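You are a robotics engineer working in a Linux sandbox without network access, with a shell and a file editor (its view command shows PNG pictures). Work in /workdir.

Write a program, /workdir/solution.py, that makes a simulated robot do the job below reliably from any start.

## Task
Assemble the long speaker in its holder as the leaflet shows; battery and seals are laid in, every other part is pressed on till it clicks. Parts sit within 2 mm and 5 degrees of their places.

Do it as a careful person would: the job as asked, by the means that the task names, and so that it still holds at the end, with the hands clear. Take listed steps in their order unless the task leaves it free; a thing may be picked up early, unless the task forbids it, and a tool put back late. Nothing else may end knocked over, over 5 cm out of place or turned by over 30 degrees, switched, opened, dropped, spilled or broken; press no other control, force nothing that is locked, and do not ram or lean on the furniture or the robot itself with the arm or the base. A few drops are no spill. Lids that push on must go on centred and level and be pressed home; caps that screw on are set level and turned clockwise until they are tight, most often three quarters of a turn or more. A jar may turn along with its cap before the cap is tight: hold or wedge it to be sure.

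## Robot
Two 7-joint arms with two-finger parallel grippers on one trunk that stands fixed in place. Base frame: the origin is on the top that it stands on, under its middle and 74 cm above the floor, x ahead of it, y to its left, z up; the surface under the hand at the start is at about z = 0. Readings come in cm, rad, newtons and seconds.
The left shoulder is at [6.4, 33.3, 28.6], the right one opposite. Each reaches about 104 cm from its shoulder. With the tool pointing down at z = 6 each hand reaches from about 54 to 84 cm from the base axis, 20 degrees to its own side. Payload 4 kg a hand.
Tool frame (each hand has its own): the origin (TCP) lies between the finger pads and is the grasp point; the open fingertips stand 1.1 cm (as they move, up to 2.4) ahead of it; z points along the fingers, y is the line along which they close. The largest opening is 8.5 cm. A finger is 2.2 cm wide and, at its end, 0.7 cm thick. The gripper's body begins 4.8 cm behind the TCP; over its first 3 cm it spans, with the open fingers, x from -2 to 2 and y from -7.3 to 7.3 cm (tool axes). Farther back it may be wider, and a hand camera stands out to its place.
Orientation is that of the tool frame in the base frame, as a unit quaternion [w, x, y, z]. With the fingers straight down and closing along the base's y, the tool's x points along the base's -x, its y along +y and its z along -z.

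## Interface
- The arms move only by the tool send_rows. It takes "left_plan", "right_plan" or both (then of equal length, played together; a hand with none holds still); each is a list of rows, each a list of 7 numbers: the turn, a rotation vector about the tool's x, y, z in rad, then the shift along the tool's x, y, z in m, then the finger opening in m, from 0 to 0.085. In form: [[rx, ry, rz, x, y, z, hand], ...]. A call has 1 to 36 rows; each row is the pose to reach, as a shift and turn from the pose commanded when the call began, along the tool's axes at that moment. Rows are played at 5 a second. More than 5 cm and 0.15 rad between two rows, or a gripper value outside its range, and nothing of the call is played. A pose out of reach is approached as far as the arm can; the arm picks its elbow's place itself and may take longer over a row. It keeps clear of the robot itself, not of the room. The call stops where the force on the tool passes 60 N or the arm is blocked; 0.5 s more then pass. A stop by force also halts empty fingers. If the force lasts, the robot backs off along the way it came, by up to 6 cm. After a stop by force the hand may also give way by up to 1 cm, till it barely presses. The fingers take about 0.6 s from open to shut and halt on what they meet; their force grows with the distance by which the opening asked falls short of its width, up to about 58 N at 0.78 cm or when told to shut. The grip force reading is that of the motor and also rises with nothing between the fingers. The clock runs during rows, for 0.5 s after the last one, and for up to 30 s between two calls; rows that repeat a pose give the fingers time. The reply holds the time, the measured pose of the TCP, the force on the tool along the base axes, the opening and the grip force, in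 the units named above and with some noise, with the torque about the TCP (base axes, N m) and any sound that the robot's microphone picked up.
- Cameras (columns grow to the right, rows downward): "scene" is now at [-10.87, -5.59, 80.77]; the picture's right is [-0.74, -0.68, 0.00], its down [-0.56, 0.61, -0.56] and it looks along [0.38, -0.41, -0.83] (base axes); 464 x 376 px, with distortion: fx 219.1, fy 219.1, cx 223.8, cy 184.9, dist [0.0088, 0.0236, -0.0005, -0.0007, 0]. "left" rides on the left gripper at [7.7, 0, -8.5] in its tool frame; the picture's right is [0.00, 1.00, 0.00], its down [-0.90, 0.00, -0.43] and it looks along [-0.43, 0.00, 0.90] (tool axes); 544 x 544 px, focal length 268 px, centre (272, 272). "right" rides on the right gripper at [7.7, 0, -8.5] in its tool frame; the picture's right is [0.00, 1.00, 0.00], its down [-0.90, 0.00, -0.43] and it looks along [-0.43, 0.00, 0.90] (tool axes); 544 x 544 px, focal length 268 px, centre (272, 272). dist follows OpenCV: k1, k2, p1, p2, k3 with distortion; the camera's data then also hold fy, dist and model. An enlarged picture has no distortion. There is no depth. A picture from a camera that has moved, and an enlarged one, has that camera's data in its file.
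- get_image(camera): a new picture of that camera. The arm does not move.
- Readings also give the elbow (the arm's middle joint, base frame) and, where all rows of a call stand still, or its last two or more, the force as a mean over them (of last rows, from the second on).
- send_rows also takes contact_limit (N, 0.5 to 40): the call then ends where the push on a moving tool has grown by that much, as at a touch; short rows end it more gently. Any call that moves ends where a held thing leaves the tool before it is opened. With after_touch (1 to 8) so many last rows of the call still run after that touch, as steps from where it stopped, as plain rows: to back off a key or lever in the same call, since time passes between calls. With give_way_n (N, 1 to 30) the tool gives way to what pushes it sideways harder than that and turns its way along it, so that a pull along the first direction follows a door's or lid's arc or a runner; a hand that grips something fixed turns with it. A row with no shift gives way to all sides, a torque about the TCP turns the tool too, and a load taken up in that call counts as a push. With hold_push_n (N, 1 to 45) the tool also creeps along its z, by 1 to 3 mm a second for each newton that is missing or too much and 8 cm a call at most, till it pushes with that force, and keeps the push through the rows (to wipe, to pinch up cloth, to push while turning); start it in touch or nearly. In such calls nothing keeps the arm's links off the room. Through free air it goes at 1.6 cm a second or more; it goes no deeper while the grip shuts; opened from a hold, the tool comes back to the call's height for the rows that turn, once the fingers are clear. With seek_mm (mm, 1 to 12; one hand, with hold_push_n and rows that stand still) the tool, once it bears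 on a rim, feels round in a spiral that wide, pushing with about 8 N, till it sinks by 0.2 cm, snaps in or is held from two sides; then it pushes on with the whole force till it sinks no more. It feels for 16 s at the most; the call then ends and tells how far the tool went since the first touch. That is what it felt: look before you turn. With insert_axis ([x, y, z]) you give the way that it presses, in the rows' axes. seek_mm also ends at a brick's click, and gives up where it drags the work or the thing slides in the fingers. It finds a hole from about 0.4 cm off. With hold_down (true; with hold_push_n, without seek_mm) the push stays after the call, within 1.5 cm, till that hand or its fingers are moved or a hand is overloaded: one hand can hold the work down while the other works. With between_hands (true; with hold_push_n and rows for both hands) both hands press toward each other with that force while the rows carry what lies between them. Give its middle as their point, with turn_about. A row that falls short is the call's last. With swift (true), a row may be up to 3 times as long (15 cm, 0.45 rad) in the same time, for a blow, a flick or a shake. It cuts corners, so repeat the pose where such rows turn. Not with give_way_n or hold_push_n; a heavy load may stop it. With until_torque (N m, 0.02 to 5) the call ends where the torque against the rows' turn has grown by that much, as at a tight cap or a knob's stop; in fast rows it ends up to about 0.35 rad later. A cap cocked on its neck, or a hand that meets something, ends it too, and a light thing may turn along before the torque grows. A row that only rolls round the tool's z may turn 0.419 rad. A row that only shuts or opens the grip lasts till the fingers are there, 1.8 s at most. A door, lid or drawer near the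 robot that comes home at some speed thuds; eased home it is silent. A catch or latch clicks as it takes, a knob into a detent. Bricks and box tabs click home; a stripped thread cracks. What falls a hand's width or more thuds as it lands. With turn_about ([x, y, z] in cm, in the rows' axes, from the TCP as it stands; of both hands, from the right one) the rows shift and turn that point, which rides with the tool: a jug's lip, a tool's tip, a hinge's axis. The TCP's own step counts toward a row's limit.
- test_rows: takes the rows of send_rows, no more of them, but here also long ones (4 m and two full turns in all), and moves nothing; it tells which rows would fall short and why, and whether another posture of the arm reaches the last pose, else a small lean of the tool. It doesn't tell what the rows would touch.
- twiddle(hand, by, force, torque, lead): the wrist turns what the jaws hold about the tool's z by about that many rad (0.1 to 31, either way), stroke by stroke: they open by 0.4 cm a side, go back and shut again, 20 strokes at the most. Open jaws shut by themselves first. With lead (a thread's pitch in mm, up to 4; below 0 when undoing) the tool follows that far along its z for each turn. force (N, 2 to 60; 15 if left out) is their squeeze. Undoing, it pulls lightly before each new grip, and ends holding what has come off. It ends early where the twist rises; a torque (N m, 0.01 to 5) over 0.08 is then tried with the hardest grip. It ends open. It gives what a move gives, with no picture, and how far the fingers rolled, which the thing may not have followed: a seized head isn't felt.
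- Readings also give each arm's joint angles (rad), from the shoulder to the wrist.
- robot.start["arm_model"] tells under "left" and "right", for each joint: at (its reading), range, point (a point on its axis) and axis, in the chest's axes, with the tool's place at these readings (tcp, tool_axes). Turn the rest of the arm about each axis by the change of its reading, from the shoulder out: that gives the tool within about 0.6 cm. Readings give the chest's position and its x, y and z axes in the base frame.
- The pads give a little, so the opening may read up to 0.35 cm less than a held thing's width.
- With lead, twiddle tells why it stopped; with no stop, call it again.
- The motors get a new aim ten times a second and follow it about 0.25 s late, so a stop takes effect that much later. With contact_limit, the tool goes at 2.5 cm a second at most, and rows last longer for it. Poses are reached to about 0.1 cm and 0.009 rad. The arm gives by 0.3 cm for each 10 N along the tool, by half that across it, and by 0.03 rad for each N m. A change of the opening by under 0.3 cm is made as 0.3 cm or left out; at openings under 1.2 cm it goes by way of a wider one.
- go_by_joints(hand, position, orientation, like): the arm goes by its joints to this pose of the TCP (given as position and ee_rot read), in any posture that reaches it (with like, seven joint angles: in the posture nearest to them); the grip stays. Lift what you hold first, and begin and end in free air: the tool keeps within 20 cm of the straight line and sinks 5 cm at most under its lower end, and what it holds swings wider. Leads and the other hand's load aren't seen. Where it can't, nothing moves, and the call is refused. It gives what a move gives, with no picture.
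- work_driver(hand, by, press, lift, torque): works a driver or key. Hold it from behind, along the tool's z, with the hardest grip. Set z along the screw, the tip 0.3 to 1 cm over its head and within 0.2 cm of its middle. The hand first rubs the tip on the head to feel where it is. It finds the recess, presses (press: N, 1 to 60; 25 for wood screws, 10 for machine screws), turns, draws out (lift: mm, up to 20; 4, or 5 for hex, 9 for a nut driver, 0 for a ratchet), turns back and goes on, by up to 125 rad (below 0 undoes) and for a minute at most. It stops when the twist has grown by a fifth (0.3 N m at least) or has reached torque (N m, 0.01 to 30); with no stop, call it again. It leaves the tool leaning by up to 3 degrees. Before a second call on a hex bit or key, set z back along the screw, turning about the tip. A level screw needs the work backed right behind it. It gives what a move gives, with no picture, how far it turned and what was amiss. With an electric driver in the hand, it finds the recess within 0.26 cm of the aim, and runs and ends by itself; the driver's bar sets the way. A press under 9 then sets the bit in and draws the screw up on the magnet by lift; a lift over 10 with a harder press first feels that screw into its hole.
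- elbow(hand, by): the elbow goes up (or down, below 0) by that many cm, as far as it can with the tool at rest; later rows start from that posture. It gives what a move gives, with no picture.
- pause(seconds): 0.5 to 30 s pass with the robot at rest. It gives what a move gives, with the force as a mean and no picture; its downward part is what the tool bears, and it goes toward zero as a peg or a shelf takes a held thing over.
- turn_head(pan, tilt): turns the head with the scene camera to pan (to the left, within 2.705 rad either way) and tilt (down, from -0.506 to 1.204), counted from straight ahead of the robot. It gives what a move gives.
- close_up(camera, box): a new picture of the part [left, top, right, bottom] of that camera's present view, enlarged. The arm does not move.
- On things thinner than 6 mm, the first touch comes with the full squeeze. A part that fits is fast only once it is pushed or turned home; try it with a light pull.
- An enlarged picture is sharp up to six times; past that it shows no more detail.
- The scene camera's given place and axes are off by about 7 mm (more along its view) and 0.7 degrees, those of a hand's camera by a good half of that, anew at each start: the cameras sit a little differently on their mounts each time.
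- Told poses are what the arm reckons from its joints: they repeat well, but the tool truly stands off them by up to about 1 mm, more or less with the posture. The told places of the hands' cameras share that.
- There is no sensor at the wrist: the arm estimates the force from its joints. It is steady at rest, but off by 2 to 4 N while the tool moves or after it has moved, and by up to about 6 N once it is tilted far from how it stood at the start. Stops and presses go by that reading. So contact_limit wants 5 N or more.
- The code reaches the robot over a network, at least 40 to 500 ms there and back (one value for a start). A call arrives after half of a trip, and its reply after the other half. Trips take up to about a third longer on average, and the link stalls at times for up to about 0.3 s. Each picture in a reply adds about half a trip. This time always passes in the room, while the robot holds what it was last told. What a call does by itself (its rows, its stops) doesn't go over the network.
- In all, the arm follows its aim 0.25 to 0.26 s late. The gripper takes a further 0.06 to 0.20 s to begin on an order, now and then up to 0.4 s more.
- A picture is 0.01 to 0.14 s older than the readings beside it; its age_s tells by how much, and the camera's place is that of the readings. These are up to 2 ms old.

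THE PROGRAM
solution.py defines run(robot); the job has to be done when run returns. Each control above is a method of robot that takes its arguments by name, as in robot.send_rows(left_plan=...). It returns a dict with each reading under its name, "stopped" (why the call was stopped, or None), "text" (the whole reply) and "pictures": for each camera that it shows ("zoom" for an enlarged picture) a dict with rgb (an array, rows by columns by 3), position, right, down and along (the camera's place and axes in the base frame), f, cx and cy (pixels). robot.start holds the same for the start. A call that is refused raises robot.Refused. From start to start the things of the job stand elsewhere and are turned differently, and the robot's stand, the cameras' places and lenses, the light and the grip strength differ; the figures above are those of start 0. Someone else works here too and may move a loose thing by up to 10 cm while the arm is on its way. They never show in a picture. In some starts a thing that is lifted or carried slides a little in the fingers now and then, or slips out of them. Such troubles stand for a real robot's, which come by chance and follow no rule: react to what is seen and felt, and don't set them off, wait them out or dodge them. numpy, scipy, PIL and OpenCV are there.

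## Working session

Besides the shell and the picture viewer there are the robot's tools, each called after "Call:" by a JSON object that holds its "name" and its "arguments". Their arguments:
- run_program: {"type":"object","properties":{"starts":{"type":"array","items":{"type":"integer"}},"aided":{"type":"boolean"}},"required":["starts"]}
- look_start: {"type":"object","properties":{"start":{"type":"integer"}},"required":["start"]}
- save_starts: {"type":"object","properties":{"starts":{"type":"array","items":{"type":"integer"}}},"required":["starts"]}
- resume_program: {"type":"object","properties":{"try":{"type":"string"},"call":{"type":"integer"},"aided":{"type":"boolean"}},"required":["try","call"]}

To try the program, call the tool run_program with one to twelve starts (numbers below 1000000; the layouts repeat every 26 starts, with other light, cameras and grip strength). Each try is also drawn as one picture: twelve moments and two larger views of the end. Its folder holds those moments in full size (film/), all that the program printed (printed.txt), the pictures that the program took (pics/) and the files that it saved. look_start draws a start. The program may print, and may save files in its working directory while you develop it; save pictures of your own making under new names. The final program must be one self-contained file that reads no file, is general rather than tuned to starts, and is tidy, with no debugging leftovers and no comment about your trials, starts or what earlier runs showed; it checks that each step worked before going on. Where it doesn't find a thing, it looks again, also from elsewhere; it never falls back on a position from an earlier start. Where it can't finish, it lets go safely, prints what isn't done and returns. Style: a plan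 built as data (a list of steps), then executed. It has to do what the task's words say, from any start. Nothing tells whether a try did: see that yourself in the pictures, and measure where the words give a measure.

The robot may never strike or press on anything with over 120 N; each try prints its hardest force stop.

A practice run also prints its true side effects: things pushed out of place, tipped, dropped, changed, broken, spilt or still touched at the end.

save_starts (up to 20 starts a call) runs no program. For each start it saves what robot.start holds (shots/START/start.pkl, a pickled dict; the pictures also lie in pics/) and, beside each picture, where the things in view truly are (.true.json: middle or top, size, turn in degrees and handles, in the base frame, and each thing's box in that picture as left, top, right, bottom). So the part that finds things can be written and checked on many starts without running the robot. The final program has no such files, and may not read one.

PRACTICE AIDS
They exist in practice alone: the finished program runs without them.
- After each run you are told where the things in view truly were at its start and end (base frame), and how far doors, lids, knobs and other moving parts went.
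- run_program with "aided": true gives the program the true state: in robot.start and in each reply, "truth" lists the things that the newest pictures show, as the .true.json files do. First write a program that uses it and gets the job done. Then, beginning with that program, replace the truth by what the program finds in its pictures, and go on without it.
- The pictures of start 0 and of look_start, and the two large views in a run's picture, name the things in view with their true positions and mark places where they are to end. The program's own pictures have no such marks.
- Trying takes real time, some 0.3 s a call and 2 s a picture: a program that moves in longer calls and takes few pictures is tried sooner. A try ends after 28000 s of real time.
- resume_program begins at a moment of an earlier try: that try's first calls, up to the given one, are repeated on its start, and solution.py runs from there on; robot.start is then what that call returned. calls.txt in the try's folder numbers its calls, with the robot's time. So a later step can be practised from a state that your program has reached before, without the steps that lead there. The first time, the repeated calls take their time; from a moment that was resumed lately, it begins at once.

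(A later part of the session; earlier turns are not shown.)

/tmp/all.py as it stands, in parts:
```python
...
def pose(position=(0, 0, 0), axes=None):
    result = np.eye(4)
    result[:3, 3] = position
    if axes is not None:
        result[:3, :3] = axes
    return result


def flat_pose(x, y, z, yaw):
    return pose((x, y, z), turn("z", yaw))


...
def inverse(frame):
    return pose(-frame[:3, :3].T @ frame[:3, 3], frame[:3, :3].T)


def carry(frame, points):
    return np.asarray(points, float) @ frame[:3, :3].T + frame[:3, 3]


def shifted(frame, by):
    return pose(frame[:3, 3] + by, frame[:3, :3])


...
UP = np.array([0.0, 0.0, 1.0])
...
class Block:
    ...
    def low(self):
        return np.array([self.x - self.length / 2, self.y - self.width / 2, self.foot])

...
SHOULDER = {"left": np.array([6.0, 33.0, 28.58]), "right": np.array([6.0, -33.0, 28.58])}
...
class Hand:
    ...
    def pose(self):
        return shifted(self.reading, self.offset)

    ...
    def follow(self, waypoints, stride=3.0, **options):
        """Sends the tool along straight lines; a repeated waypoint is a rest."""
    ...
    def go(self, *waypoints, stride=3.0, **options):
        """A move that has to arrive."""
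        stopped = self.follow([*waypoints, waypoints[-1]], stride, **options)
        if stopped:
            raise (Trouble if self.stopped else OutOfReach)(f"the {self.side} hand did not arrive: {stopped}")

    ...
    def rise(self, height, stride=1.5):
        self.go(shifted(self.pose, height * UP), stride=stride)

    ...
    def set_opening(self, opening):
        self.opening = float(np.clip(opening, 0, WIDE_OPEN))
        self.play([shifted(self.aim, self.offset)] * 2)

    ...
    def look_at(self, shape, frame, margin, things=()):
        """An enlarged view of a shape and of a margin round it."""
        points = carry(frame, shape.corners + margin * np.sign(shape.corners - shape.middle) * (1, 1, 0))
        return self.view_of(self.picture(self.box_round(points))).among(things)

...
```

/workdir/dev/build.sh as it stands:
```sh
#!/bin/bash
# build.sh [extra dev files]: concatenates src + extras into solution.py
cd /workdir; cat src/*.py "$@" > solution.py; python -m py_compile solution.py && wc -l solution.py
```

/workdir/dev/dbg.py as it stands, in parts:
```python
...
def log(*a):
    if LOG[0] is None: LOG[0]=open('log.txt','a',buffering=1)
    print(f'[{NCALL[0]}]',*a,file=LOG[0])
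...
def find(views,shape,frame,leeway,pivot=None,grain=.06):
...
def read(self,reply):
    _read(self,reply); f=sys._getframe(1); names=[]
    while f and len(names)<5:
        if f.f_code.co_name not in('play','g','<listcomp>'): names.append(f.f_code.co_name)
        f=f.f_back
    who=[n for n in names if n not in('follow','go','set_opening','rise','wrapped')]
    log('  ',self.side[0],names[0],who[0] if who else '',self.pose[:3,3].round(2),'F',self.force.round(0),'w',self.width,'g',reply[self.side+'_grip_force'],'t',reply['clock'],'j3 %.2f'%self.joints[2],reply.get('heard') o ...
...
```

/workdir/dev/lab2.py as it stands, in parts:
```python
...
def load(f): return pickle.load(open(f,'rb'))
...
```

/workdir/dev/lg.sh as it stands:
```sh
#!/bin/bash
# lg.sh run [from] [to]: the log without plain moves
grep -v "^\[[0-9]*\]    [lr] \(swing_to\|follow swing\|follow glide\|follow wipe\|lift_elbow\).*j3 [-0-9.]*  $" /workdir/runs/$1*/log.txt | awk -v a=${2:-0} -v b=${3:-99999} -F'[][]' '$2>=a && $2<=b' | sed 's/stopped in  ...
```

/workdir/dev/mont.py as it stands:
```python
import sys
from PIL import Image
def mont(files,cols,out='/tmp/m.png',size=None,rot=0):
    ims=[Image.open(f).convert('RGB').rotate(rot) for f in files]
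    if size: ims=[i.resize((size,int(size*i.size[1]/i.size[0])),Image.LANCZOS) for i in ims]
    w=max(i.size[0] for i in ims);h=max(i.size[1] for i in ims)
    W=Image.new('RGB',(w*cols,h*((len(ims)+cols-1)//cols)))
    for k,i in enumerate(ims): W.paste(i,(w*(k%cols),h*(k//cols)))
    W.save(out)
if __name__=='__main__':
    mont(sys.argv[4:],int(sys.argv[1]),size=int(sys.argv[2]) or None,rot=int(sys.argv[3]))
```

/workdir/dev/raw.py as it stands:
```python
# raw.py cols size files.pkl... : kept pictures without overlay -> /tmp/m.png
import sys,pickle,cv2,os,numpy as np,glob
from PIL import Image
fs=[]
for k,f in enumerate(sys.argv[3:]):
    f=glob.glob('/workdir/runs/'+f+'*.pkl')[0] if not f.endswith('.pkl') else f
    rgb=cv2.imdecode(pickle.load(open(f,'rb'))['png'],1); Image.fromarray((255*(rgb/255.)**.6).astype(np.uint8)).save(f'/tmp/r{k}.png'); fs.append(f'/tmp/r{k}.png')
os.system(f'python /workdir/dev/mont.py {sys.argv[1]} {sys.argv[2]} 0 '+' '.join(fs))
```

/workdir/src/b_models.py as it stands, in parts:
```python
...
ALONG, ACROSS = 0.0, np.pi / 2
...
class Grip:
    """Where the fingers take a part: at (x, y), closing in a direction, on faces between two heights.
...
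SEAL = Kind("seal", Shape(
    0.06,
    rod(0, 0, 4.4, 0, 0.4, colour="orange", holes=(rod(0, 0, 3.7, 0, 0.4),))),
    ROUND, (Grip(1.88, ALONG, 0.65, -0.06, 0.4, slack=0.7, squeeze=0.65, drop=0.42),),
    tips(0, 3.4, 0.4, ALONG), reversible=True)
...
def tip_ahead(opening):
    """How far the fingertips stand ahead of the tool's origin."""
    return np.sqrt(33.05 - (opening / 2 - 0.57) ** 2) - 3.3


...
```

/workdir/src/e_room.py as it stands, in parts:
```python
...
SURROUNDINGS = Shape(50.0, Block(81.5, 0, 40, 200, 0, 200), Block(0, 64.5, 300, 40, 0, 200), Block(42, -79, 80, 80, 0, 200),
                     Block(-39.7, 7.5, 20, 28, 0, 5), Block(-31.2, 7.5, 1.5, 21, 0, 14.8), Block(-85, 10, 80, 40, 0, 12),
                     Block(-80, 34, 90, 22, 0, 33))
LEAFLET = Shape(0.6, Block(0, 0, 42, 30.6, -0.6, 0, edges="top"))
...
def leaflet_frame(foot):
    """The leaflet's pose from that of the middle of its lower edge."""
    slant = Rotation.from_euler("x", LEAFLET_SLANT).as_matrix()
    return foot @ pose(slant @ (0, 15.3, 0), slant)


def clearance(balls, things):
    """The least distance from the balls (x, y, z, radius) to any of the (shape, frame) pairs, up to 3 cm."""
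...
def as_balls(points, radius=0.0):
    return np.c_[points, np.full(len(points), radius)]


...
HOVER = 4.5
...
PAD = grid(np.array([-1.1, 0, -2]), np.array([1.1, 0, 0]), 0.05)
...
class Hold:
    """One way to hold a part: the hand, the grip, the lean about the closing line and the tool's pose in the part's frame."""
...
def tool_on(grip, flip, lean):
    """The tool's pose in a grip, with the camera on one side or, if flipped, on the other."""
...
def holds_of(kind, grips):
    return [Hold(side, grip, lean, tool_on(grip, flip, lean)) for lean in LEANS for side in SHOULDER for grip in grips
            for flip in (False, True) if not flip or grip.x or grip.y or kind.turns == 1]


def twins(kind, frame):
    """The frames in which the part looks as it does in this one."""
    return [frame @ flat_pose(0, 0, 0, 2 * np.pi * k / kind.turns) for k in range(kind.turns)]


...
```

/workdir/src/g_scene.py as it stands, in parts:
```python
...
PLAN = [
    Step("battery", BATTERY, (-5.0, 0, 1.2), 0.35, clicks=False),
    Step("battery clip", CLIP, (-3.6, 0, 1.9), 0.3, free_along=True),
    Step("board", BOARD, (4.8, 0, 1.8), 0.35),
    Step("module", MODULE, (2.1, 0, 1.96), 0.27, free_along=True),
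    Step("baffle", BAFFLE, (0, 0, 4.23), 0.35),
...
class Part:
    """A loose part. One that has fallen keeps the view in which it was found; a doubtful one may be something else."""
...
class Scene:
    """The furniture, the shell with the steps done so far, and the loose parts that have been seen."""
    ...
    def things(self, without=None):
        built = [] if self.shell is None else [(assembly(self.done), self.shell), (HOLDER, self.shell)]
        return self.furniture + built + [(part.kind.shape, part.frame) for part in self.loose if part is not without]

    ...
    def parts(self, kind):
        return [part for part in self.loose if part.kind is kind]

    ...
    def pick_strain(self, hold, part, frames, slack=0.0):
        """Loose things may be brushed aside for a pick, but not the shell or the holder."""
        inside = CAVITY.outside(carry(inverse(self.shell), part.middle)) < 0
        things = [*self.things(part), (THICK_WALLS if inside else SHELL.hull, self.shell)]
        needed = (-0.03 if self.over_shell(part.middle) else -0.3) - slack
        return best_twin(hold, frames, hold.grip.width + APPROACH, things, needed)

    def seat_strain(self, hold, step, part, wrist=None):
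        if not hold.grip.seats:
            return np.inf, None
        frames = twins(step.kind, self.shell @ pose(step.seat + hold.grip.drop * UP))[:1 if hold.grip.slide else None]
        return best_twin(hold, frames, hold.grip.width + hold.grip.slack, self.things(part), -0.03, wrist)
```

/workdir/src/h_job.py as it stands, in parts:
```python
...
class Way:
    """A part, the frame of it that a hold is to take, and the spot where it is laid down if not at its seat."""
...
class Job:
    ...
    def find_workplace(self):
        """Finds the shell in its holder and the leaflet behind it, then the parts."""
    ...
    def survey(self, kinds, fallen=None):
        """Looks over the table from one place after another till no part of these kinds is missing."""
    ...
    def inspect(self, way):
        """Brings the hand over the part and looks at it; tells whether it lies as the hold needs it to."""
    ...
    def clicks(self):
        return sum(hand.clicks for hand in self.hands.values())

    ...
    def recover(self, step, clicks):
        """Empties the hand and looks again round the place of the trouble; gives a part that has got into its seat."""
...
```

```bash
cd /workdir && cat > dev/t30.py <<'EOF'
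# least lean for seals: seats and table
exec(open('/workdir/dev/lab2.py').read())
def scene_at(x,y,done=5):
    s=Scene(); s.shell=s.bench=flat_pose(x,y,0,-np.pi/2); s.done=tuple(PLAN[:done]); s.furniture+=[(SURROUNDINGS,s.bench),(LEAFLET,leaflet_frame(s.bench@pose((0,23,0))))]; return s
if __name__=='__main__':
  holds=holds_of(SEAL,SEAL.grips)
  for x,y in ((29,-40),(19,-10),(29,-50),(19,10),(19,-20),(29,-45),(24,-35),(24,-40),(19,-50)):
    s=scene_at(x,y); out=[]
    for step in PLAN[5:7]:
        for side in SHOULDER:
            h=next((h for h in holds if h.side==side and s.seat_strain(h,step,None)[0]<np.inf),None); out.append(None if h is None else round(np.degrees(h.lean)))
    print((x,y),out)
  for x,y in ((29,-40),(19,-10)):
    s=scene_at(x,y); print((x,y))
    for px in range(x+24,x-30,-3):
        row=''
        for py in range(y+27,y-46,-3):
            p=Part(SEAL,pose((px,py,0)))
            if clearance(as_balls([[px,py,.3]],2.2),s.things())<0: row+='  #'; continue
            h=next((h for h in holds if s.pick_strain(h,p,twins(SEAL,p.frame)[::2])[0]<np.inf),None); row+='  -' if h is None else '  .' if abs(h.lean)<.1 else '%3d'%round(np.degrees(h.lean))
        print('%3d'%px,row)
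EOF
time python dev/t30.py
```

```text
(29, -40) [0, 0, 15, 0]
(19, -10) [0, 0, 0, 0]
(29, -50) [20, 0, 35, 0]
(19, 10) [5, 0, 0, 0]
(19, -20) [0, 0, 0, 15]
(29, -45) [10, 0, 25, 0]
(24, -35) [0, 10, 5, 10]
(24, -40) [0, 10, 15, 5]
(19, -50) [15, 15, 30, 0]
(29, -40)
 53   .  .  #  #  #  #  #  #  #  #  #  #  #  #  #  #  #  .  .  .  .  .  .  .  .
 50   .  .  #  #  #  #  #  #  #  #  #  #  #  #  #  #  #  .  .  .  .  .  .  .  .
 47   .  .  .  .  .  .  .  .  .  .  .  .  .  .  .  .  .  .  .  .  .  .  .  .  .
 44   .  .  .  .  .  .  .  .  .  .  .  .  .  .  .  .  .  .  .  .  .  .  .  .  .
 41   .  .  .  .  .  .  .  .  .  .  .  .  .  .  .  .  .  .  .  .  .  .  .  .  .
 38   .  .  .  .  .  .  .  .  .  .  .  .  .  .  .  .  .  .  .  .  .  .  .  .  .
 35   .  .  .  .  .  #  #  #  #  #  #  #  #  #  .  .  .  .  .  .  .  .  .  .  .
 32   .  .  .  .  .  #  #  #  #  #  #  #  #  #  .  .  .  .  .  .  .  .  .  .  .
 29   .  .  .  .  .  #  #  #  #  #  #  #  #  #  .  .  .  .  .  .  .  .  .  .  .
 26   .  .  .  .  .  #  #  #  #  #  #  #  #  #  .  .  .  .  .  .  .  .  .  .  .
 23   .  .  .  .  .  #  #  #  #  #  #  #  #  #  .  .  .  .  .  .  .  .  .  .  .
 20   .  .  .  .  .  .  .  .  .  . 15 10 10  .  .  .  .  .  .  .  .  .  .  .  .
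 17   .  .  .  .  .  .  .  .  . 10 15 15 10 10  .  .  .  .  .  .  .  .  .  .  .
 14   .  .  .  .  .-10  #  #-15 20 20 20 15 10  .  .  .  .  .  .  .  .  .  .  .
 11   .  .  .  .-10  #  #  #  # 35 30 25 15 10  .  .  .  .  .  .  .  .  .  .  .
  8   .  .  .  .  #  #  #  #  #  # 30 25 20 10 10  .  .  .  .  .  .  .  .  .  .
  5   .  .  .  .  #  #  #  #  #  # 30 25 20 15 10  .  .  .  .  .  .  .  .  .  .
  2  10  .  . 10-15  #  #  #  #  # 30 25 20 10  .  .  .  .  .  .  .  .  .  .  .
(19, -10)
 43   .  .  #  #  #  #  #  #  #  #  #  #  #  #  #  #  #  .  .  .  .  .  .  .  .
 40   .  .  #  #  #  #  #  #  #  #  #  #  #  #  #  #  #  .  .  .  .  .  .  .  .
 37   .  .  .  .  .  .  .  .  .  .  .  .  .  .  .  .  .  .  .  .  .  .  .  .  .
 34   .  .  .  .  .  .  .  .  .  .  .  .  .  .  .  .  .  .  .  .  .  .  .  .  .
 31   .  .  .  .  .  .  .  .  .  .  .  .  .  .  .  .  .  .  .  .  .  .  .  .  .
 28   .  .  .  .  .  .  .  .  .  .  .  .  .  .  .  .  .  .  .  .  .  .  .  .  .
 25   .  .  .  .  .  #  #  #  #  #  #  #  #  #  .  .  .  .  . 10 10  .  .  .  .
 22   .  .  .  .  .  #  #  #  #  #  #  #  #  #  .  .  .  .  .  . 10 10  .  .  .
 19   .  .  .  .  .  #  #  #  #  #  #  #  #  #  .  .  .  .  .  . 15 15 10  .  .
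 16   .  .  .  .  .  #  #  #  #  #  #  #  #  #  .  .  .  . 10 10 15 20 15 10  .
 13   .  .  .  .  .  #  #  #  #  #  #  #  #  #  .-15  #  #  # 20 20 20 15 10  .
 10   .  .  .  .  .  .  .  .  .  .  .  .  .  .-10  #  #  #  #  # 30 25 20 10  .
  7   .  .  .  .-10  #  #  #  .  .  .  .  .  .  #  #  #  #  #  # 30 25 20 15 10
  4   .  .  .  .  #  #  #  #  #  .  .  .  .  .  #  #  #  #  #  # 30 25 20 10 10
  1   . 10 10  #  #  #  #  #  # 15 10 10  . 10-25  #  #  #  # 35 30 25 15 10  .
 -2  15 15 15 20  #  #  #  #  # 20 15 15 15 20-25 30  #  # 35 30 25 20 15 10  .
 -5  15 15 20 20  #  #  #  # 25 20 15 15 15 20 25 50 50 40-30 25 20 15 10 10  .
 -8  10  . 10 15 30  -  #  - 30 10 10 10 10 15 30 30 45 40 25 25 15 10 10  .  .
real	0m36.988s
user	0m36.720s
sys	0m0.091s
```

```bash
cd /workdir && ls -d runs/02[5-8]*; for r in runs/026* runs/027*; do echo == $r; grep -n -i "seal\|w [0-9]" $r/printed.txt | cut -c1-170 | sed -n '1,200p' | grep -i -A12 "seal" | head -70; done
```

```text
runs/025_start9
runs/026_start9
runs/027_start9
runs/028_start9
== runs/026_start9
22:== first seal 0.58 right 0 False
24:  009_gripped match 0.39 [-0.001 -0.013 -0.008 -0.     0.    -0.   ] w 4.07 F 0.8 t 374.2
25:  010_in_hand match 0.14 [-0.005 -0.013  0.001 -0.007  0.    -0.   ] w 4.03 F 0.0 t 381.9
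== runs/027_start9
```

```bash
cd /workdir && cat > dev/tort3.py <<'EOF'

# practice only: try leaned grips on a seal
def trial_hold(side,x,width,lean,s,slack,squeeze):
    grip=Grip(x,ALONG,width,-0.06,0.4,slack=slack,squeeze=squeeze); tool=tool_on(grip,False,np.radians(lean))
    if lean:
        pad=carry(tool,PAD+tip_ahead(width)*UP); low=pad[pad[:,2].argmin()]; sign=np.sign(pad[:,1].mean()-low[1]) if lean<40 else 1
        ends=carry(tool,[[a,0,tip_ahead(width)] for a in(-1.1,1.1)]); ends=ends[np.argsort(ends[:,2])]; sign=np.sign(ends[1,1]-ends[0,1])
        tool=shifted(tool,np.array([0,-sign*s-ends[0,1],0]))
    return Hold(side,grip,np.radians(lean),tool)
def trying(robot):
    job=Job(robot); job.find_workplace(); job.survey([SEAL]); scene=job.scene
    first=job.hand.side=='right' and scene.shell[1,3]<-42
    trials=[(0,4.3,0,0,1.0),(0,4.3,15,.3,1.0),(0,4.3,25,.25,1.0),(0,4.3,15,.3,2.0),(2.03,.4,15,.0,.4),(2.03,.4,25,.0,.4)] if first else [(2.03,.4,10,.3,.4),(2.03,.4,15,.25,.4),(2.03,.4,25,.2,.4),(2.03,.4,10,.1,.4),(2.03,.4,35,.15,.4),(2.03,.4,20,.5,.4)]
    for x,width,lean,s,squeeze in trials:
        try:
            hold=trial_hold('right',x,width,lean,s,.7,squeeze)
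            part=min(scene.parts(SEAL),key=lambda p:scene.pick_strain(hold,p,twins(SEAL,p.frame))[0]); frame=scene.pick_strain(hold,part,twins(SEAL,part.frame))[1]
            log('TRIAL',x,width,lean,s,squeeze); job.inspect(Way(0,part,frame,hold)); hand=job.hand; tool=part.frame@hold.tool
            hand.opening=width+.9; hand.go(shifted(tool,UP)); hand.follow([tool,tool],.4,contact_limit=10); hand.set_opening(width-squeeze); hand.set_opening(width-squeeze); held=inverse(hand.pose)@part.frame
            for h in (0,2,0):
                hand.follow([shifted(tool,h*UP)]*4,1); view=hand.look_at(SEAL.shape,hand.pose@held,1.2); find([view],SEAL.shape,hand.pose@held,(.3,.3,.2,.05,.05,0))
            hand.set_opening(width+.9); hand.rise(HOVER)
        except Trouble as e: log('TROUBLE',e); job.recover(PLAN[5],job.clicks())
_run=trying
EOF
dev/build.sh dev/dbg.py dev/tort3.py; python - <<'EOF'
import json,glob
for n in range(26):
    t=[o for f in glob.glob(f'/workdir/shots/{n}/pics/*.true.json') for o in (lambda d: d if isinstance(d,list) else d.get('things',d.get('truth',[])))(json.load(open(f)))]
    print(n,{(tuple(o.get('middle',[0,0])[:2])) for o in t if 'shell' in str(o.get('name'))},end='; ')
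EOF
```

```text
2320 solution.py
0 set(); 1 set(); 2 set(); 3 set(); 4 set(); 5 set(); 6 {(0, 0)}; 7 set(); 8 {(0, 0)}; 9 set(); 10 set(); 11 set(); 12 set(); 13 set(); 14 set(); 15 {(0, 0)}; 16 {(0, 0)}; 17 set(); 18 set(); 19 {(0, 0)}; 20 {(0, 0)}; 21 set(); 22 set(); 23 set(); 24 set(); 25 set(); 
```

```bash
cd /workdir && grep -H -m1 "confirm_workplace_holder" runs/0{37,44,45,48}*/log.txt | sed 's/log.txt.*at//' 
```

```text
runs/037_start29/ [ 29.04 -40.11   0.01] 90
runs/037_start30/ [ 29.13 -40.02  -0.01] 90
runs/037_start31/ [ 18.94 -10.06  -0.02] 90
runs/037_start32/ [ 19.06 -10.13  -0.04] 90
runs/044_start33/ [ 28.97 -50.01  -0.01] 90
runs/044_start34/ [ 18.74 -10.06  -0.02] 90
runs/044_start35/ [ 28.97 -49.83   0.  ] 90
runs/044_start36/ [ 28.82 -39.85   0.  ] 90
runs/044_start37/ [ 28.79 -40.01  -0.02] 90
runs/044_start38/ [ 28.6  -40.     0.01] 90
runs/045_start39/ [ 29.3  -50.06  -0.01] 90
runs/045_start40/ [ 28.78 -40.14   0.  ] 90
runs/048_start41/ [ 28.93 -40.15  -0.01] 90
runs/048_start42/ [18.59 10.06  0.04] 90
runs/048_start43/ [ 28.76 -39.91  -0.01] 90
runs/048_start47/ [18.81 10.19  0.03] 90
runs/048_start49/ [ 23.79 -39.93  -0.  ] 90
runs/048_start58/ [ 19.12 -10.21  -0.04] 90
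```

Call:
{"name": "run_program", "arguments": {"starts": [39,36]}}

```text
start 39: the program ran to its end; ended at 218 s after 126 calls; force stops 0; side effects: none; picture: runs/049_start39/film.png
truly, at the start (base frame, cm): battery pack middle [27.9, -30.3, 0.8], turned -101.0 degrees; orange seal middle [24.8, -95.3, 0.2], turned -151.0 degrees; orange seal middle [44.0, -90.2, 0.2], turned 64.0 degrees; circuit board middle [15.0, -46.7, 2.2], turned 40.0 degrees; red wireless module middle [34.6, -25.7, 0.5], turned 32.0 degrees; black baffle middle [45.5, -38.1, 0.9], turned -91.0 degrees; bar driver middle [40.1, -59.8, 1.3], turned -79.0 degrees; bar driver middle [31.0, -70.9, 1.3], turned 166.0 degrees; silver bass disc middle [43.6, -73.5, 0.8], turned 123.0 degrees; ribbed volume knob middle [16.1, -57.0, 0.8], turned -72.0 degrees; long grille middle [13.4, -67.2, 0.8], turned -139.0 degrees; header card middle [36.5, -18.8, 7.4], turned -180.0 degrees; short divider middle [43.6, -9.2, 2.1], turned -180.0 degrees; small red speaker middle [44.5, 0.0, 3.4], turned -86.0 degrees; long divider middle [36.5, -15.6, 2.1], turned -180.0 degrees; price card middle [30.0, -12.4, 2.4], turned -180.0 degrees
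truly, at the end (base frame, cm): battery pack middle [27.9, -30.3, 0.8], turned -101.0 degrees; orange seal middle [30.5, -87.4, 0.2], turned -152.0 degrees; orange seal middle [43.9, -90.1, 0.2], turned 59.0 degrees; red wireless module middle [34.6, -25.7, 0.5], turned 32.0 degrees; black baffle middle [45.5, -38.1, 0.9], turned -91.0 degrees; bar driver middle [40.1, -59.8, 1.3], turned -79.0 degrees; silver bass disc middle [43.6, -73.5, 0.8], turned 123.0 degrees; long grille middle [13.4, -67.2, 0.8], turned -139.0 degrees; long grey shell middle [29.0, -50.0, 2.8], turned -90.0 degrees; leaflet middle [63.2, -49.5, 13.3], turned -90.0 degrees
real 214 calls 126

start 36: the program ran to its end; ended at 224 s after 127 calls; force stops 0; side effects: none; picture: runs/049_start36/film.png
truly, at the start (base frame, cm): battery pack middle [17.8, -25.4, 0.8], turned -155.0 degrees; orange seal middle [39.6, -77.6, 0.2], turned 36.0 degrees; orange seal middle [53.2, -68.9, 0.2], turned -63.0 degrees; white battery clip middle [22.9, -32.1, 0.7], turned -26.0 degrees; circuit board middle [10.5, -14.4, 2.2], turned 43.0 degrees; red wireless module middle [29.6, -13.1, 0.5], turned 11.0 degrees; black baffle middle [40.4, -28.1, 0.9], turned 106.0 degrees; bar driver middle [47.9, -49.3, 1.3], turned -150.0 degrees; orange power button middle [47.5, -41.7, 0.6], turned -126.0 degrees; long grille middle [39.4, -59.2, 0.8], turned -89.0 degrees; header card middle [36.5, -8.8, 7.4], turned -180.0 degrees; leaflet middle [62.4, -38.7, 13.3], turned -89.0 degrees; long divider middle [36.5, -5.6, 2.1], turned -180.0 degrees; short divider middle [43.6, 0.8, 2.1], turned -180.0 degrees; price card middle [30.0, -2.4, 2.4], turned -180.0 degrees; small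 red speaker middle [44.5, 10.0, 3.4], turned -86.0 degrees
truly, at the end (base frame, cm): battery pack middle [17.8, -25.4, 0.8], turned -155.0 degrees; orange seal middle [53.1, -68.8, 0.2], turned -37.0 degrees; white battery clip middle [22.9, -32.1, 0.7], turned -26.0 degrees; circuit board middle [10.5, -14.4, 2.2], turned 43.0 degrees; red wireless module middle [29.6, -13.1, 0.5], turned 11.0 degrees; black baffle middle [40.4, -28.1, 0.9], turned 106.0 degrees; bar driver middle [47.9, -49.3, 1.3], turned -150.0 degrees; silver bass disc middle [24.6, -60.7, 0.8], turned 95.0 degrees; orange power button middle [47.5, -41.7, 0.6], turned -126.0 degrees; long grille middle [39.4, -59.2, 0.8], turned -89.0 degrees; leaflet middle [62.4, -38.7, 13.3], turned -89.0 degrees; long grey shell middle [29.0, -40.0, 2.8], turned -90.0 degrees
real 205 calls 127
```

```bash
cd /workdir && for s in 39 36; do W=140 dev/lg.sh 049_start$s | sed -n '/TRIAL/,$p' | grep "TRIAL\|trying\|TROUBLE" | awk '/TRIAL/{n=0} {n++} n==1||n==3||n==5||n==8||n==9||/TROUBLE/' ; done
```

```text
[40] TRIAL 0 4.3 0 0 1.0
[44] TROUBLE it is no longer where it was
[54] TRIAL 0 4.3 15 0.3 1.0
[60] r follow trying [ 43.94 -90.31 2.37] F [ 0. -0. -1.] w 5.24 g 0.0 t 126.5 j3 -0.06 
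[62] r set_opening trying [ 43.94 -90.29 2.46] F [ 0. -0. 2.] w 3.36 g 0.9 t 129.1 j3 -0.06 
[65] r follow trying [ 43.91 -90.35 4.3 ] F [ 1. 0. -1.] w 3.33 g 0.1 t 132.8 j3 -0.07 
[66] FIND 032_trying_seal match 0.34 [-0.17 0.321 -0.523 -0.043 0.029 -0. ] at [ 43.92 -90.57 1.33] 135
[70] TRIAL 0 4.3 25 0.25 1.0
[74] r follow trying [ 44.22 -90.15 2.32] F [ 1. -0. -1.] w 5.24 g 0.1 t 146.0 j3 -0.18 
[76] r set_opening trying [ 44.25 -90.19 2.48] F [ 2. -2. 3.] w 3.39 g 0.4 t 148.5 j3 -0.18 
[79] r follow trying [ 44.2 -90.2 4.26] F [ 0. -1. -1.] w 3.33 g 0.0 t 152.3 j3 -0.18 
[80] FIND 036_trying_seal match 0.33 [-0.016 0.191 -0.164 0.019 -0.037 -0. ] at [ 43.89 -90.5 1.65] 134
[84] TRIAL 0 4.3 15 0.3 2.0
[88] r follow trying [ 43.84 -90.46 2.44] F [ 1. -0. -0.] w 5.24 g 0.1 t 165.2 j3 -0.11 
[90] r set_opening trying [ 43.87 -90.48 2.52] F [ 1. -1. 2.] w 2.35 g 1.8 t 167.7 j3 -0.10 
[93] r follow trying [ 43.78 -90.5 4.24] F [ 1. -1. -0.] w 2.32 g 0.1 t 171.5 j3 -0.11 
[94] FIND 040_trying_seal match 0.40 [-0.126 0.335 -0.178 -0.022 -0.016 0. ] at [ 43.71 -90.7 1.57] 135
[98] TRIAL 2.03 0.4 15 0.0 0.4
[102] r follow trying [ 42.27 -89. 2.56] F [ 2. -1. 0.] w 1.29 g 0.1 t 187.5 j3 -0.10 
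[104] r set_opening trying [ 42.31 -89.01 2.7 ] F [0. 0. 1.] w 0.25 g 50.1 t 190.1 j3 -0.10 
[107] r follow trying [ 42.21 -89.01 4.4 ] F [ 1. -1. -1.] w 0.25 g 50.2 t 193.9 j3 -0.10 
[108] FIND 044_trying_seal match 0.72 [-0.065 -0.099 -0.164 -0.018 0.042 -0. ] at [ 43.98 -90.08 1.5 ] 135
[112] TRIAL 2.03 0.4 25 0.0 0.4
[116] r follow trying [ 42.53 -88.7 2.6 ] F [ 2. -0. 0.] w 1.29 g 0.2 t 205.5 j3 -0.22 
[118] r set_opening trying [ 42.54 -88.69 2.64] F [1. 0. 1.] w 0.25 g 50.6 t 208.1 j3 -0.22 
[121] r follow trying [ 42.54 -88.63 4.57] F [ 0. -2. -2.] w 0.25 g 51.0 t 211.8 j3 -0.20 
[122] FIND 048_trying_seal match 0.70 [ 0.001 -0.073 -0.234 -0.027 0.029 -0. ] at [ 43.98 -90.03 1.69] 135
[36] TRIAL 2.03 0.4 10 0.3 0.4
[42] r follow trying [ 51.56 -67.65 2.63] F [1. 2. 3.] w 1.29 g 0.0 t 88.1 j3 -0.04 
[44] r set_opening trying [ 51.61 -67.74 2.77] F [-0. 1. 5.] w 0.22 g 53.0 t 90.9 j3 -0.05 
[47] r follow trying [ 51.53 -67.66 4.5 ] F [ 0. -0. -1.] w 0.22 g 53.1 t 95.4 j3 -0.05 
[48] FIND 026_trying_seal match 0.68 [-0.08 -0.113 0.038 0.003 0.016 0. ] at [ 53.26 -68.72 1.8 ] 135
[52] TRIAL 2.03 0.4 15 0.25 0.4
[56] r follow trying [ 51.42 -67.87 2.58] F [-0. 0. 1.] w 1.29 g 0.0 t 110.5 j3 -0.06 
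[58] r set_opening trying [ 51.37 -67.89 2.62] F [-3. 2. 3.] w 0.37 g 55.3 t 113.5 j3 -0.06 
[61] r follow trying [ 51.42 -67.91 4.45] F [-1. 1. -1.] w 0.22 g 52.5 t 117.7 j3 -0.06 
[62] FIND 030_trying_seal match 0.65 [ 0.072 -0.328 -0.107 0.009 0.028 0. ] at [ 53.41 -68.42 1.75] 150
[66] TRIAL 2.03 0.4 25 0.2 0.4
[70] r follow trying [ 51.6 -67.56 2.63] F [0. 1. 2.] w 1.29 g 0.1 t 132.1 j3 -0.17 
[72] r set_opening trying [ 51.61 -67.54 2.63] F [0. 3. 2.] w 0.33 g 55.3 t 134.8 j3 -0.17 
[75] r follow trying [ 51.55 -67.6 4.58] F [-0. 1. 0.] w 0.33 g 55.0 t 139.1 j3 -0.16 
[76] FIND 034_trying_seal match 0.66 [-0.074 -0.127 -0.096 0.002 0.044 -0. ] at [ 53.5 -68.27 1.83] 165
[80] TRIAL 2.03 0.4 10 0.1 0.4
[84] r follow trying [ 51.43 -68.26 2.64] F [0. 2. 1.] w 1.29 g 0.1 t 153.2 j3 0.04 
[86] r set_opening trying [ 51.56 -68.3 2.9 ] F [-1. 0. 7.] w 0.0 g 49.5 t 156.1 j3 0.04 
[89] r follow trying [ 51.16 -68.24 4.34] F [-1. 0. -1.] w 0.0 g 48.2 t 159.7 j3 0.04 the held thing left the tool
[90] FIND 038_trying_seal match 0.48 [-0.327 0.385 -0.733 -0.002 -0.087 -0. ] at [ 53.27 -68.65 0.71] 164
[94] TRIAL 2.03 0.4 35 0.15 0.4
[101] r follow trying [ 54.02 -70.61 2.61] F [-1. 2. 2.] w 1.29 g 0.4 t 185.6 j3 0.03 
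[103] r set_opening trying [ 54.03 -70.61 2.6 ] F [-0. 2. 2.] w 0.22 g 54.5 t 188.6 j3 0.03 
[106] r follow trying [ 53.92 -70.59 4.53] F [-0. -1. 0.] w 0.22 g 54.1 t 192.9 j3 0.03 
[107] FIND 042_trying_seal match 0.74 [ 0.042 -0.229 -0.063 0.019 0.045 -0. ] at [ 53.21 -68.68 1.85] -60
[111] TRIAL 2.03 0.4 20 0.5 0.4
[117] r follow trying [ 53.97 -70.66 2.64] F [-1. -1. 2.] w 1.29 g 0.1 t 209.6 j3 0.04 
[119] r set_opening trying [ 53.96 -70.65 2.68] F [ 0. -1. 3.] w 0.33 g 54.7 t 212.4 j3 0.04 
[122] r follow trying [ 53.95 -70.61 4.57] F [-0. 1. -1.] w 0.33 g 54.8 t 216.8 j3 0.04 
[123] FIND 046_trying_seal match 0.74 [-0.033 -0.323 0.04 -0.037 0.058 -0. ] at [ 53. -68.81 1.92] -61
```

```bash
cd /workdir && python dev/raw.py 4 380 049_start39/032 049_start39/040 049_start39/044 049_start39/048 049_start36/030 049_start36/038 049_start36/042 049_start36/046
```

```text
(no output)
```

View /tmp/m.png

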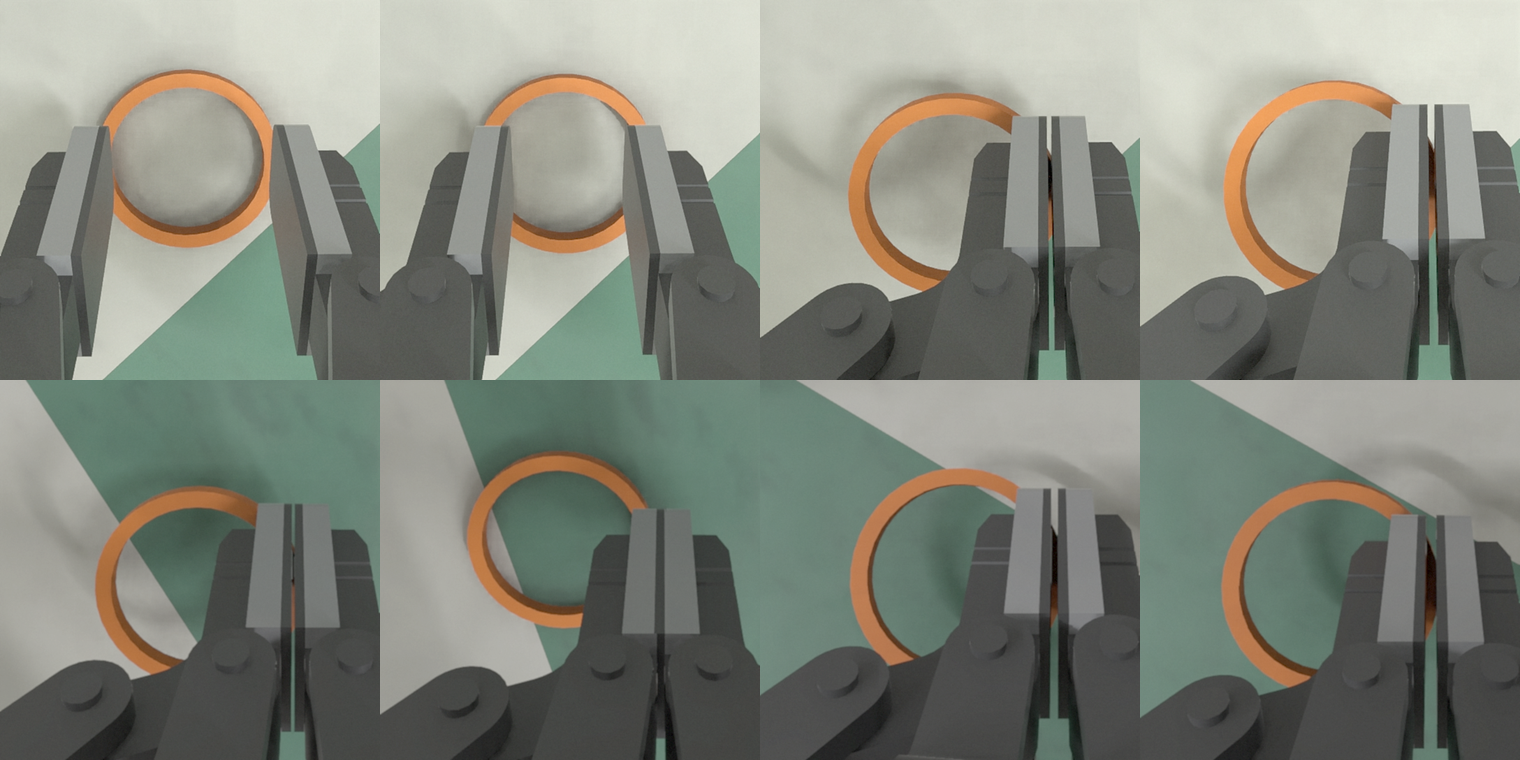

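```bash
cd /workdir; W=170 dev/lg.sh 048_start42 530 649 | grep "INSPECT\|FIND\|FIT\|TROUBLE\|LAY\|LOWER\|snap" | tail -34; W=170 dev/lg.sh 048_start58 470 547 | grep "INSPECT\|FIND\|TROUBLE\|LAY\|LOWER\|snap\|fetch\|REFUSED" | tail -22; grep -B8 "no way" runs/048_start58/log.txt | cut -c1-150; ls runs/048_start42/*sight_shell*jpg | tail -3
```

```text
[542] r press press [20.26 2.31 9.31] F [-2. -4. 18.] w 0.0 g 36.1 t 1227.6 j3 0.00 snap 
[545] INSPECT grille [31.3 -3.9 0.8] tilt 0 right lean 0 w 5.6 low 0.40 gcost 0.0 cost 0.0 close [ 0.88 -0.47 0. ]
[553] FIT sight_held match 0.85 [-0.043 0.024 -0.041 0. -0.003 -0. ]
[553] FIND 106_sight_held_grille match 0.85 [-0.042 0.023 -0.05 0. -0.003 -0. ] at [31.42 -4.02 -0.05] -118
[557] FIT sight_held match 0.78 [-0.015 0.012 -0.021 -0.001 -0.001 0.001]
[557] FIND 107_sight_held_grille match 0.78 [-0.015 0.012 -0.024 -0.001 -0. 0.001] at [19.15 11.86 7.81] -90
[558] FIND 108_sight_shell_shell match 0.00 [0. 0. 0. 0. 0. 0.] at [19.14 9.94 0. ] -90
[558] TROUBLE the shell is not to be seen
[559] LAY_DOWN [ 30.6 -13.9 0. ] tilt 0
[573] FIND 110_align_shell match 0.66 [-0.084 0.156 0.005 -0. 0. -0.002] at [19.29 10.03 0.01] -90
[573] INSPECT grille [ 30.8 -13.8 0.8] tilt 0 right lean 0 w 5.6 low 0.40 gcost 0.0 cost 2.4 close [1. 0. 0.]
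[582] FIT sight_held match 0.85 [ 0.004 0.032 -0.06 0.001 -0.004 -0. ]
[582] FIND 112_sight_held_grille match 0.86 [ 0.004 0.032 -0.072 0.001 -0.004 -0. ] at [ 30.62 -13.95 -0.07] -90
[587] FIT sight_held match 0.79 [ 0.008 -0.029 -0.001 -0. 0. 0.001]
[587] FIND 113_sight_held_grille match 0.79 [ 0.008 -0.03 -0.001 -0.001 0. 0.001] at [19.26 11.95 7.83] -90
[588] FIND 114_sight_shell_shell match 0.00 [0. 0. 0. 0. 0. 0.] at [19.29 10.03 0. ] -90
[588] TROUBLE the shell is not to be seen
[589] LAY_DOWN [ 30.6 -13.9 0. ] tilt 0
[603] FIND 116_align_shell match 0.62 [ 0.041 -0.586 0.003 -0. 0. 0. ] at [18.71 9.99 0. ] -90
[603] INSPECT grille [ 30.3 -13.8 0.8] tilt 0 left lean 0 w 5.6 low 0.40 gcost 0.0 cost 3.0 close [ 0.71 -0.71 0. ]
[618] FIT sight_held match 0.83 [-0.004 0.033 0.008 -0.001 -0.002 -0.001]
[618] FIND 118_sight_held_grille match 0.83 [-0.004 0.032 0.008 -0.003 -0.003 -0.001] at [ 30.6 -13.91 0.01] -135
[624] FIT sight_held match 0.78 [ 0.019 0.022 -0.017 -0.001 -0.002 0. ]
[624] FIND 119_sight_held_grille match 0.78 [ 0.02 0.022 -0.024 -0. -0.003 0.001] at [18.72 11.95 7.84] 90
[625] FIND 120_sight_shell_shell match 0.67 [-0.04 0.322 -0.012 -0. -0. -0. ] at [19.03 10.03 -0.01] -90
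[625] LOWER [19.04 11.97 7.59]
[640] l press press [19.07 11.92 9.07] F [-1. 4. 34.] w 4.37 g 9.9 t 1413.4 j3 -0.04 snap 
[480] l press press [ 20.18 -17.67 9.26] F [-1. 3. 20.] w 0.0 g 46.3 t 1114.2 j3 0.01 snap 
[483] INSPECT grille [ 2. -15.3 0.8] tilt 0 left lean 20 w 5.6 low 0.30 gcost 3.0 cost 15.6 close [0.83 0.56 0. ] -> spot [ 23.2 -34.2 0. ] tilt 0
[493] l follow fetch [ -0.75 -10.97 4.05] F [-0. -2. -1.] w 5.6 g 21.3 t 1144.4 j3 -0.07 
[493] LAY_DOWN [ 23.2 -34.2 0. ] tilt 0
[493] TROUBLE there is no way for the left hand
[494] LAY_DOWN [ 23.2 -34.2 0. ] tilt 0
[509] FIND 087_align_shell match 0.65 [-0.137 0.019 -0.002 0. 0. 0.001] at [19.11 -9.84 -0. ] -90
[509] INSPECT grille [ 23.2 -34.3 0.8] tilt 0 left lean 5 w 5.6 low 0.40 gcost 0.0 cost 0.5 close [-0.76 0.65 0. ]
[518] FIND 089_sight_held_grille match 0.87 [-0.021 0.029 -0.038 -0.003 -0.004 0. ] at [ 23.07 -34.26 -0.04] 49
[519] l follow fetch [ 23.12 -34.23 3.96] F [ 1. -2. 0.] w 5.6 g 21.8 t 1205.9 j3 -0.03 
[523] FIND 090_sight_held_grille match 0.83 [ 0.025 0.013 0.043 -0.002 -0.002 -0. ] at [19.1 -7.94 7.85] 90
[524] FIND 091_sight_shell_shell match 0.62 [ 0.063 -0.017 -0.018 0. 0. 0.001] at [19.1 -9.9 -0.02] -90
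[524] LOWER [19.1 -7.89 7.74]
[537] l press press [19.05 -8.01 9.13] F [-3. 6. 26.] w 4.36 g 6.7 t 1243.5 j3 0.13 snap 
[487]    l swing_to swing_to [ -0.95 -10.79  13.05] F [ 1. -1.  0.] w 8.12 g 0.1 t 1135.1 j3 -0.07  
[488]    l follow swing [ -1.05 -10.79   7.03] F [-0. -1.  0.] w 8.12 g 0.0 t 1136.7 j3 -0.07  
[489] LOCATE 085_inspect_grille match 0.71 [-0.248 -0.12  -0.016  0.     0.002 -0.001] at [  2.24 -15.43  -0.02] 124
[490]    l follow take [ -0.84 -10.91   4.2 ] F [ 0. -1.  0.] w 6.32 g 0.1 t 1139.7 j3 -0.06  
[491]    l follow take [ -0.78 -10.93   2.54] F [-1. -2.  2.] w 6.32 g 0.1 t 1141.7 j3 -0.06  
[492]    l set_opening take [ -0.78 -10.94   2.58] F [-1. -2.  2.] w 5.6 g 21.1 t 1143.1 j3 -0.06  
[493]    l follow fetch [ -0.75 -10.97   4.05] F [-0. -2. -1.] w 5.6 g 21.3 t 1144.4 j3 -0.07  
[493] LAY_DOWN [ 23.2 -34.2   0. ] tilt 0
[493] TROUBLE there is no way for the left hand
runs/048_start42/108_sight_shell_shell.jpg
runs/048_start42/114_sight_shell_shell.jpg
runs/048_start42/120_sight_shell_shell.jpg
```

```bash
cd /workdir && python dev/mont.py 3 500 0 runs/048_start42/108_sight_shell_shell.jpg runs/048_start42/120_sight_shell_shell.jpg runs/048_start58/091_sight_shell_shell.jpg
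```

```text
(no output)
```

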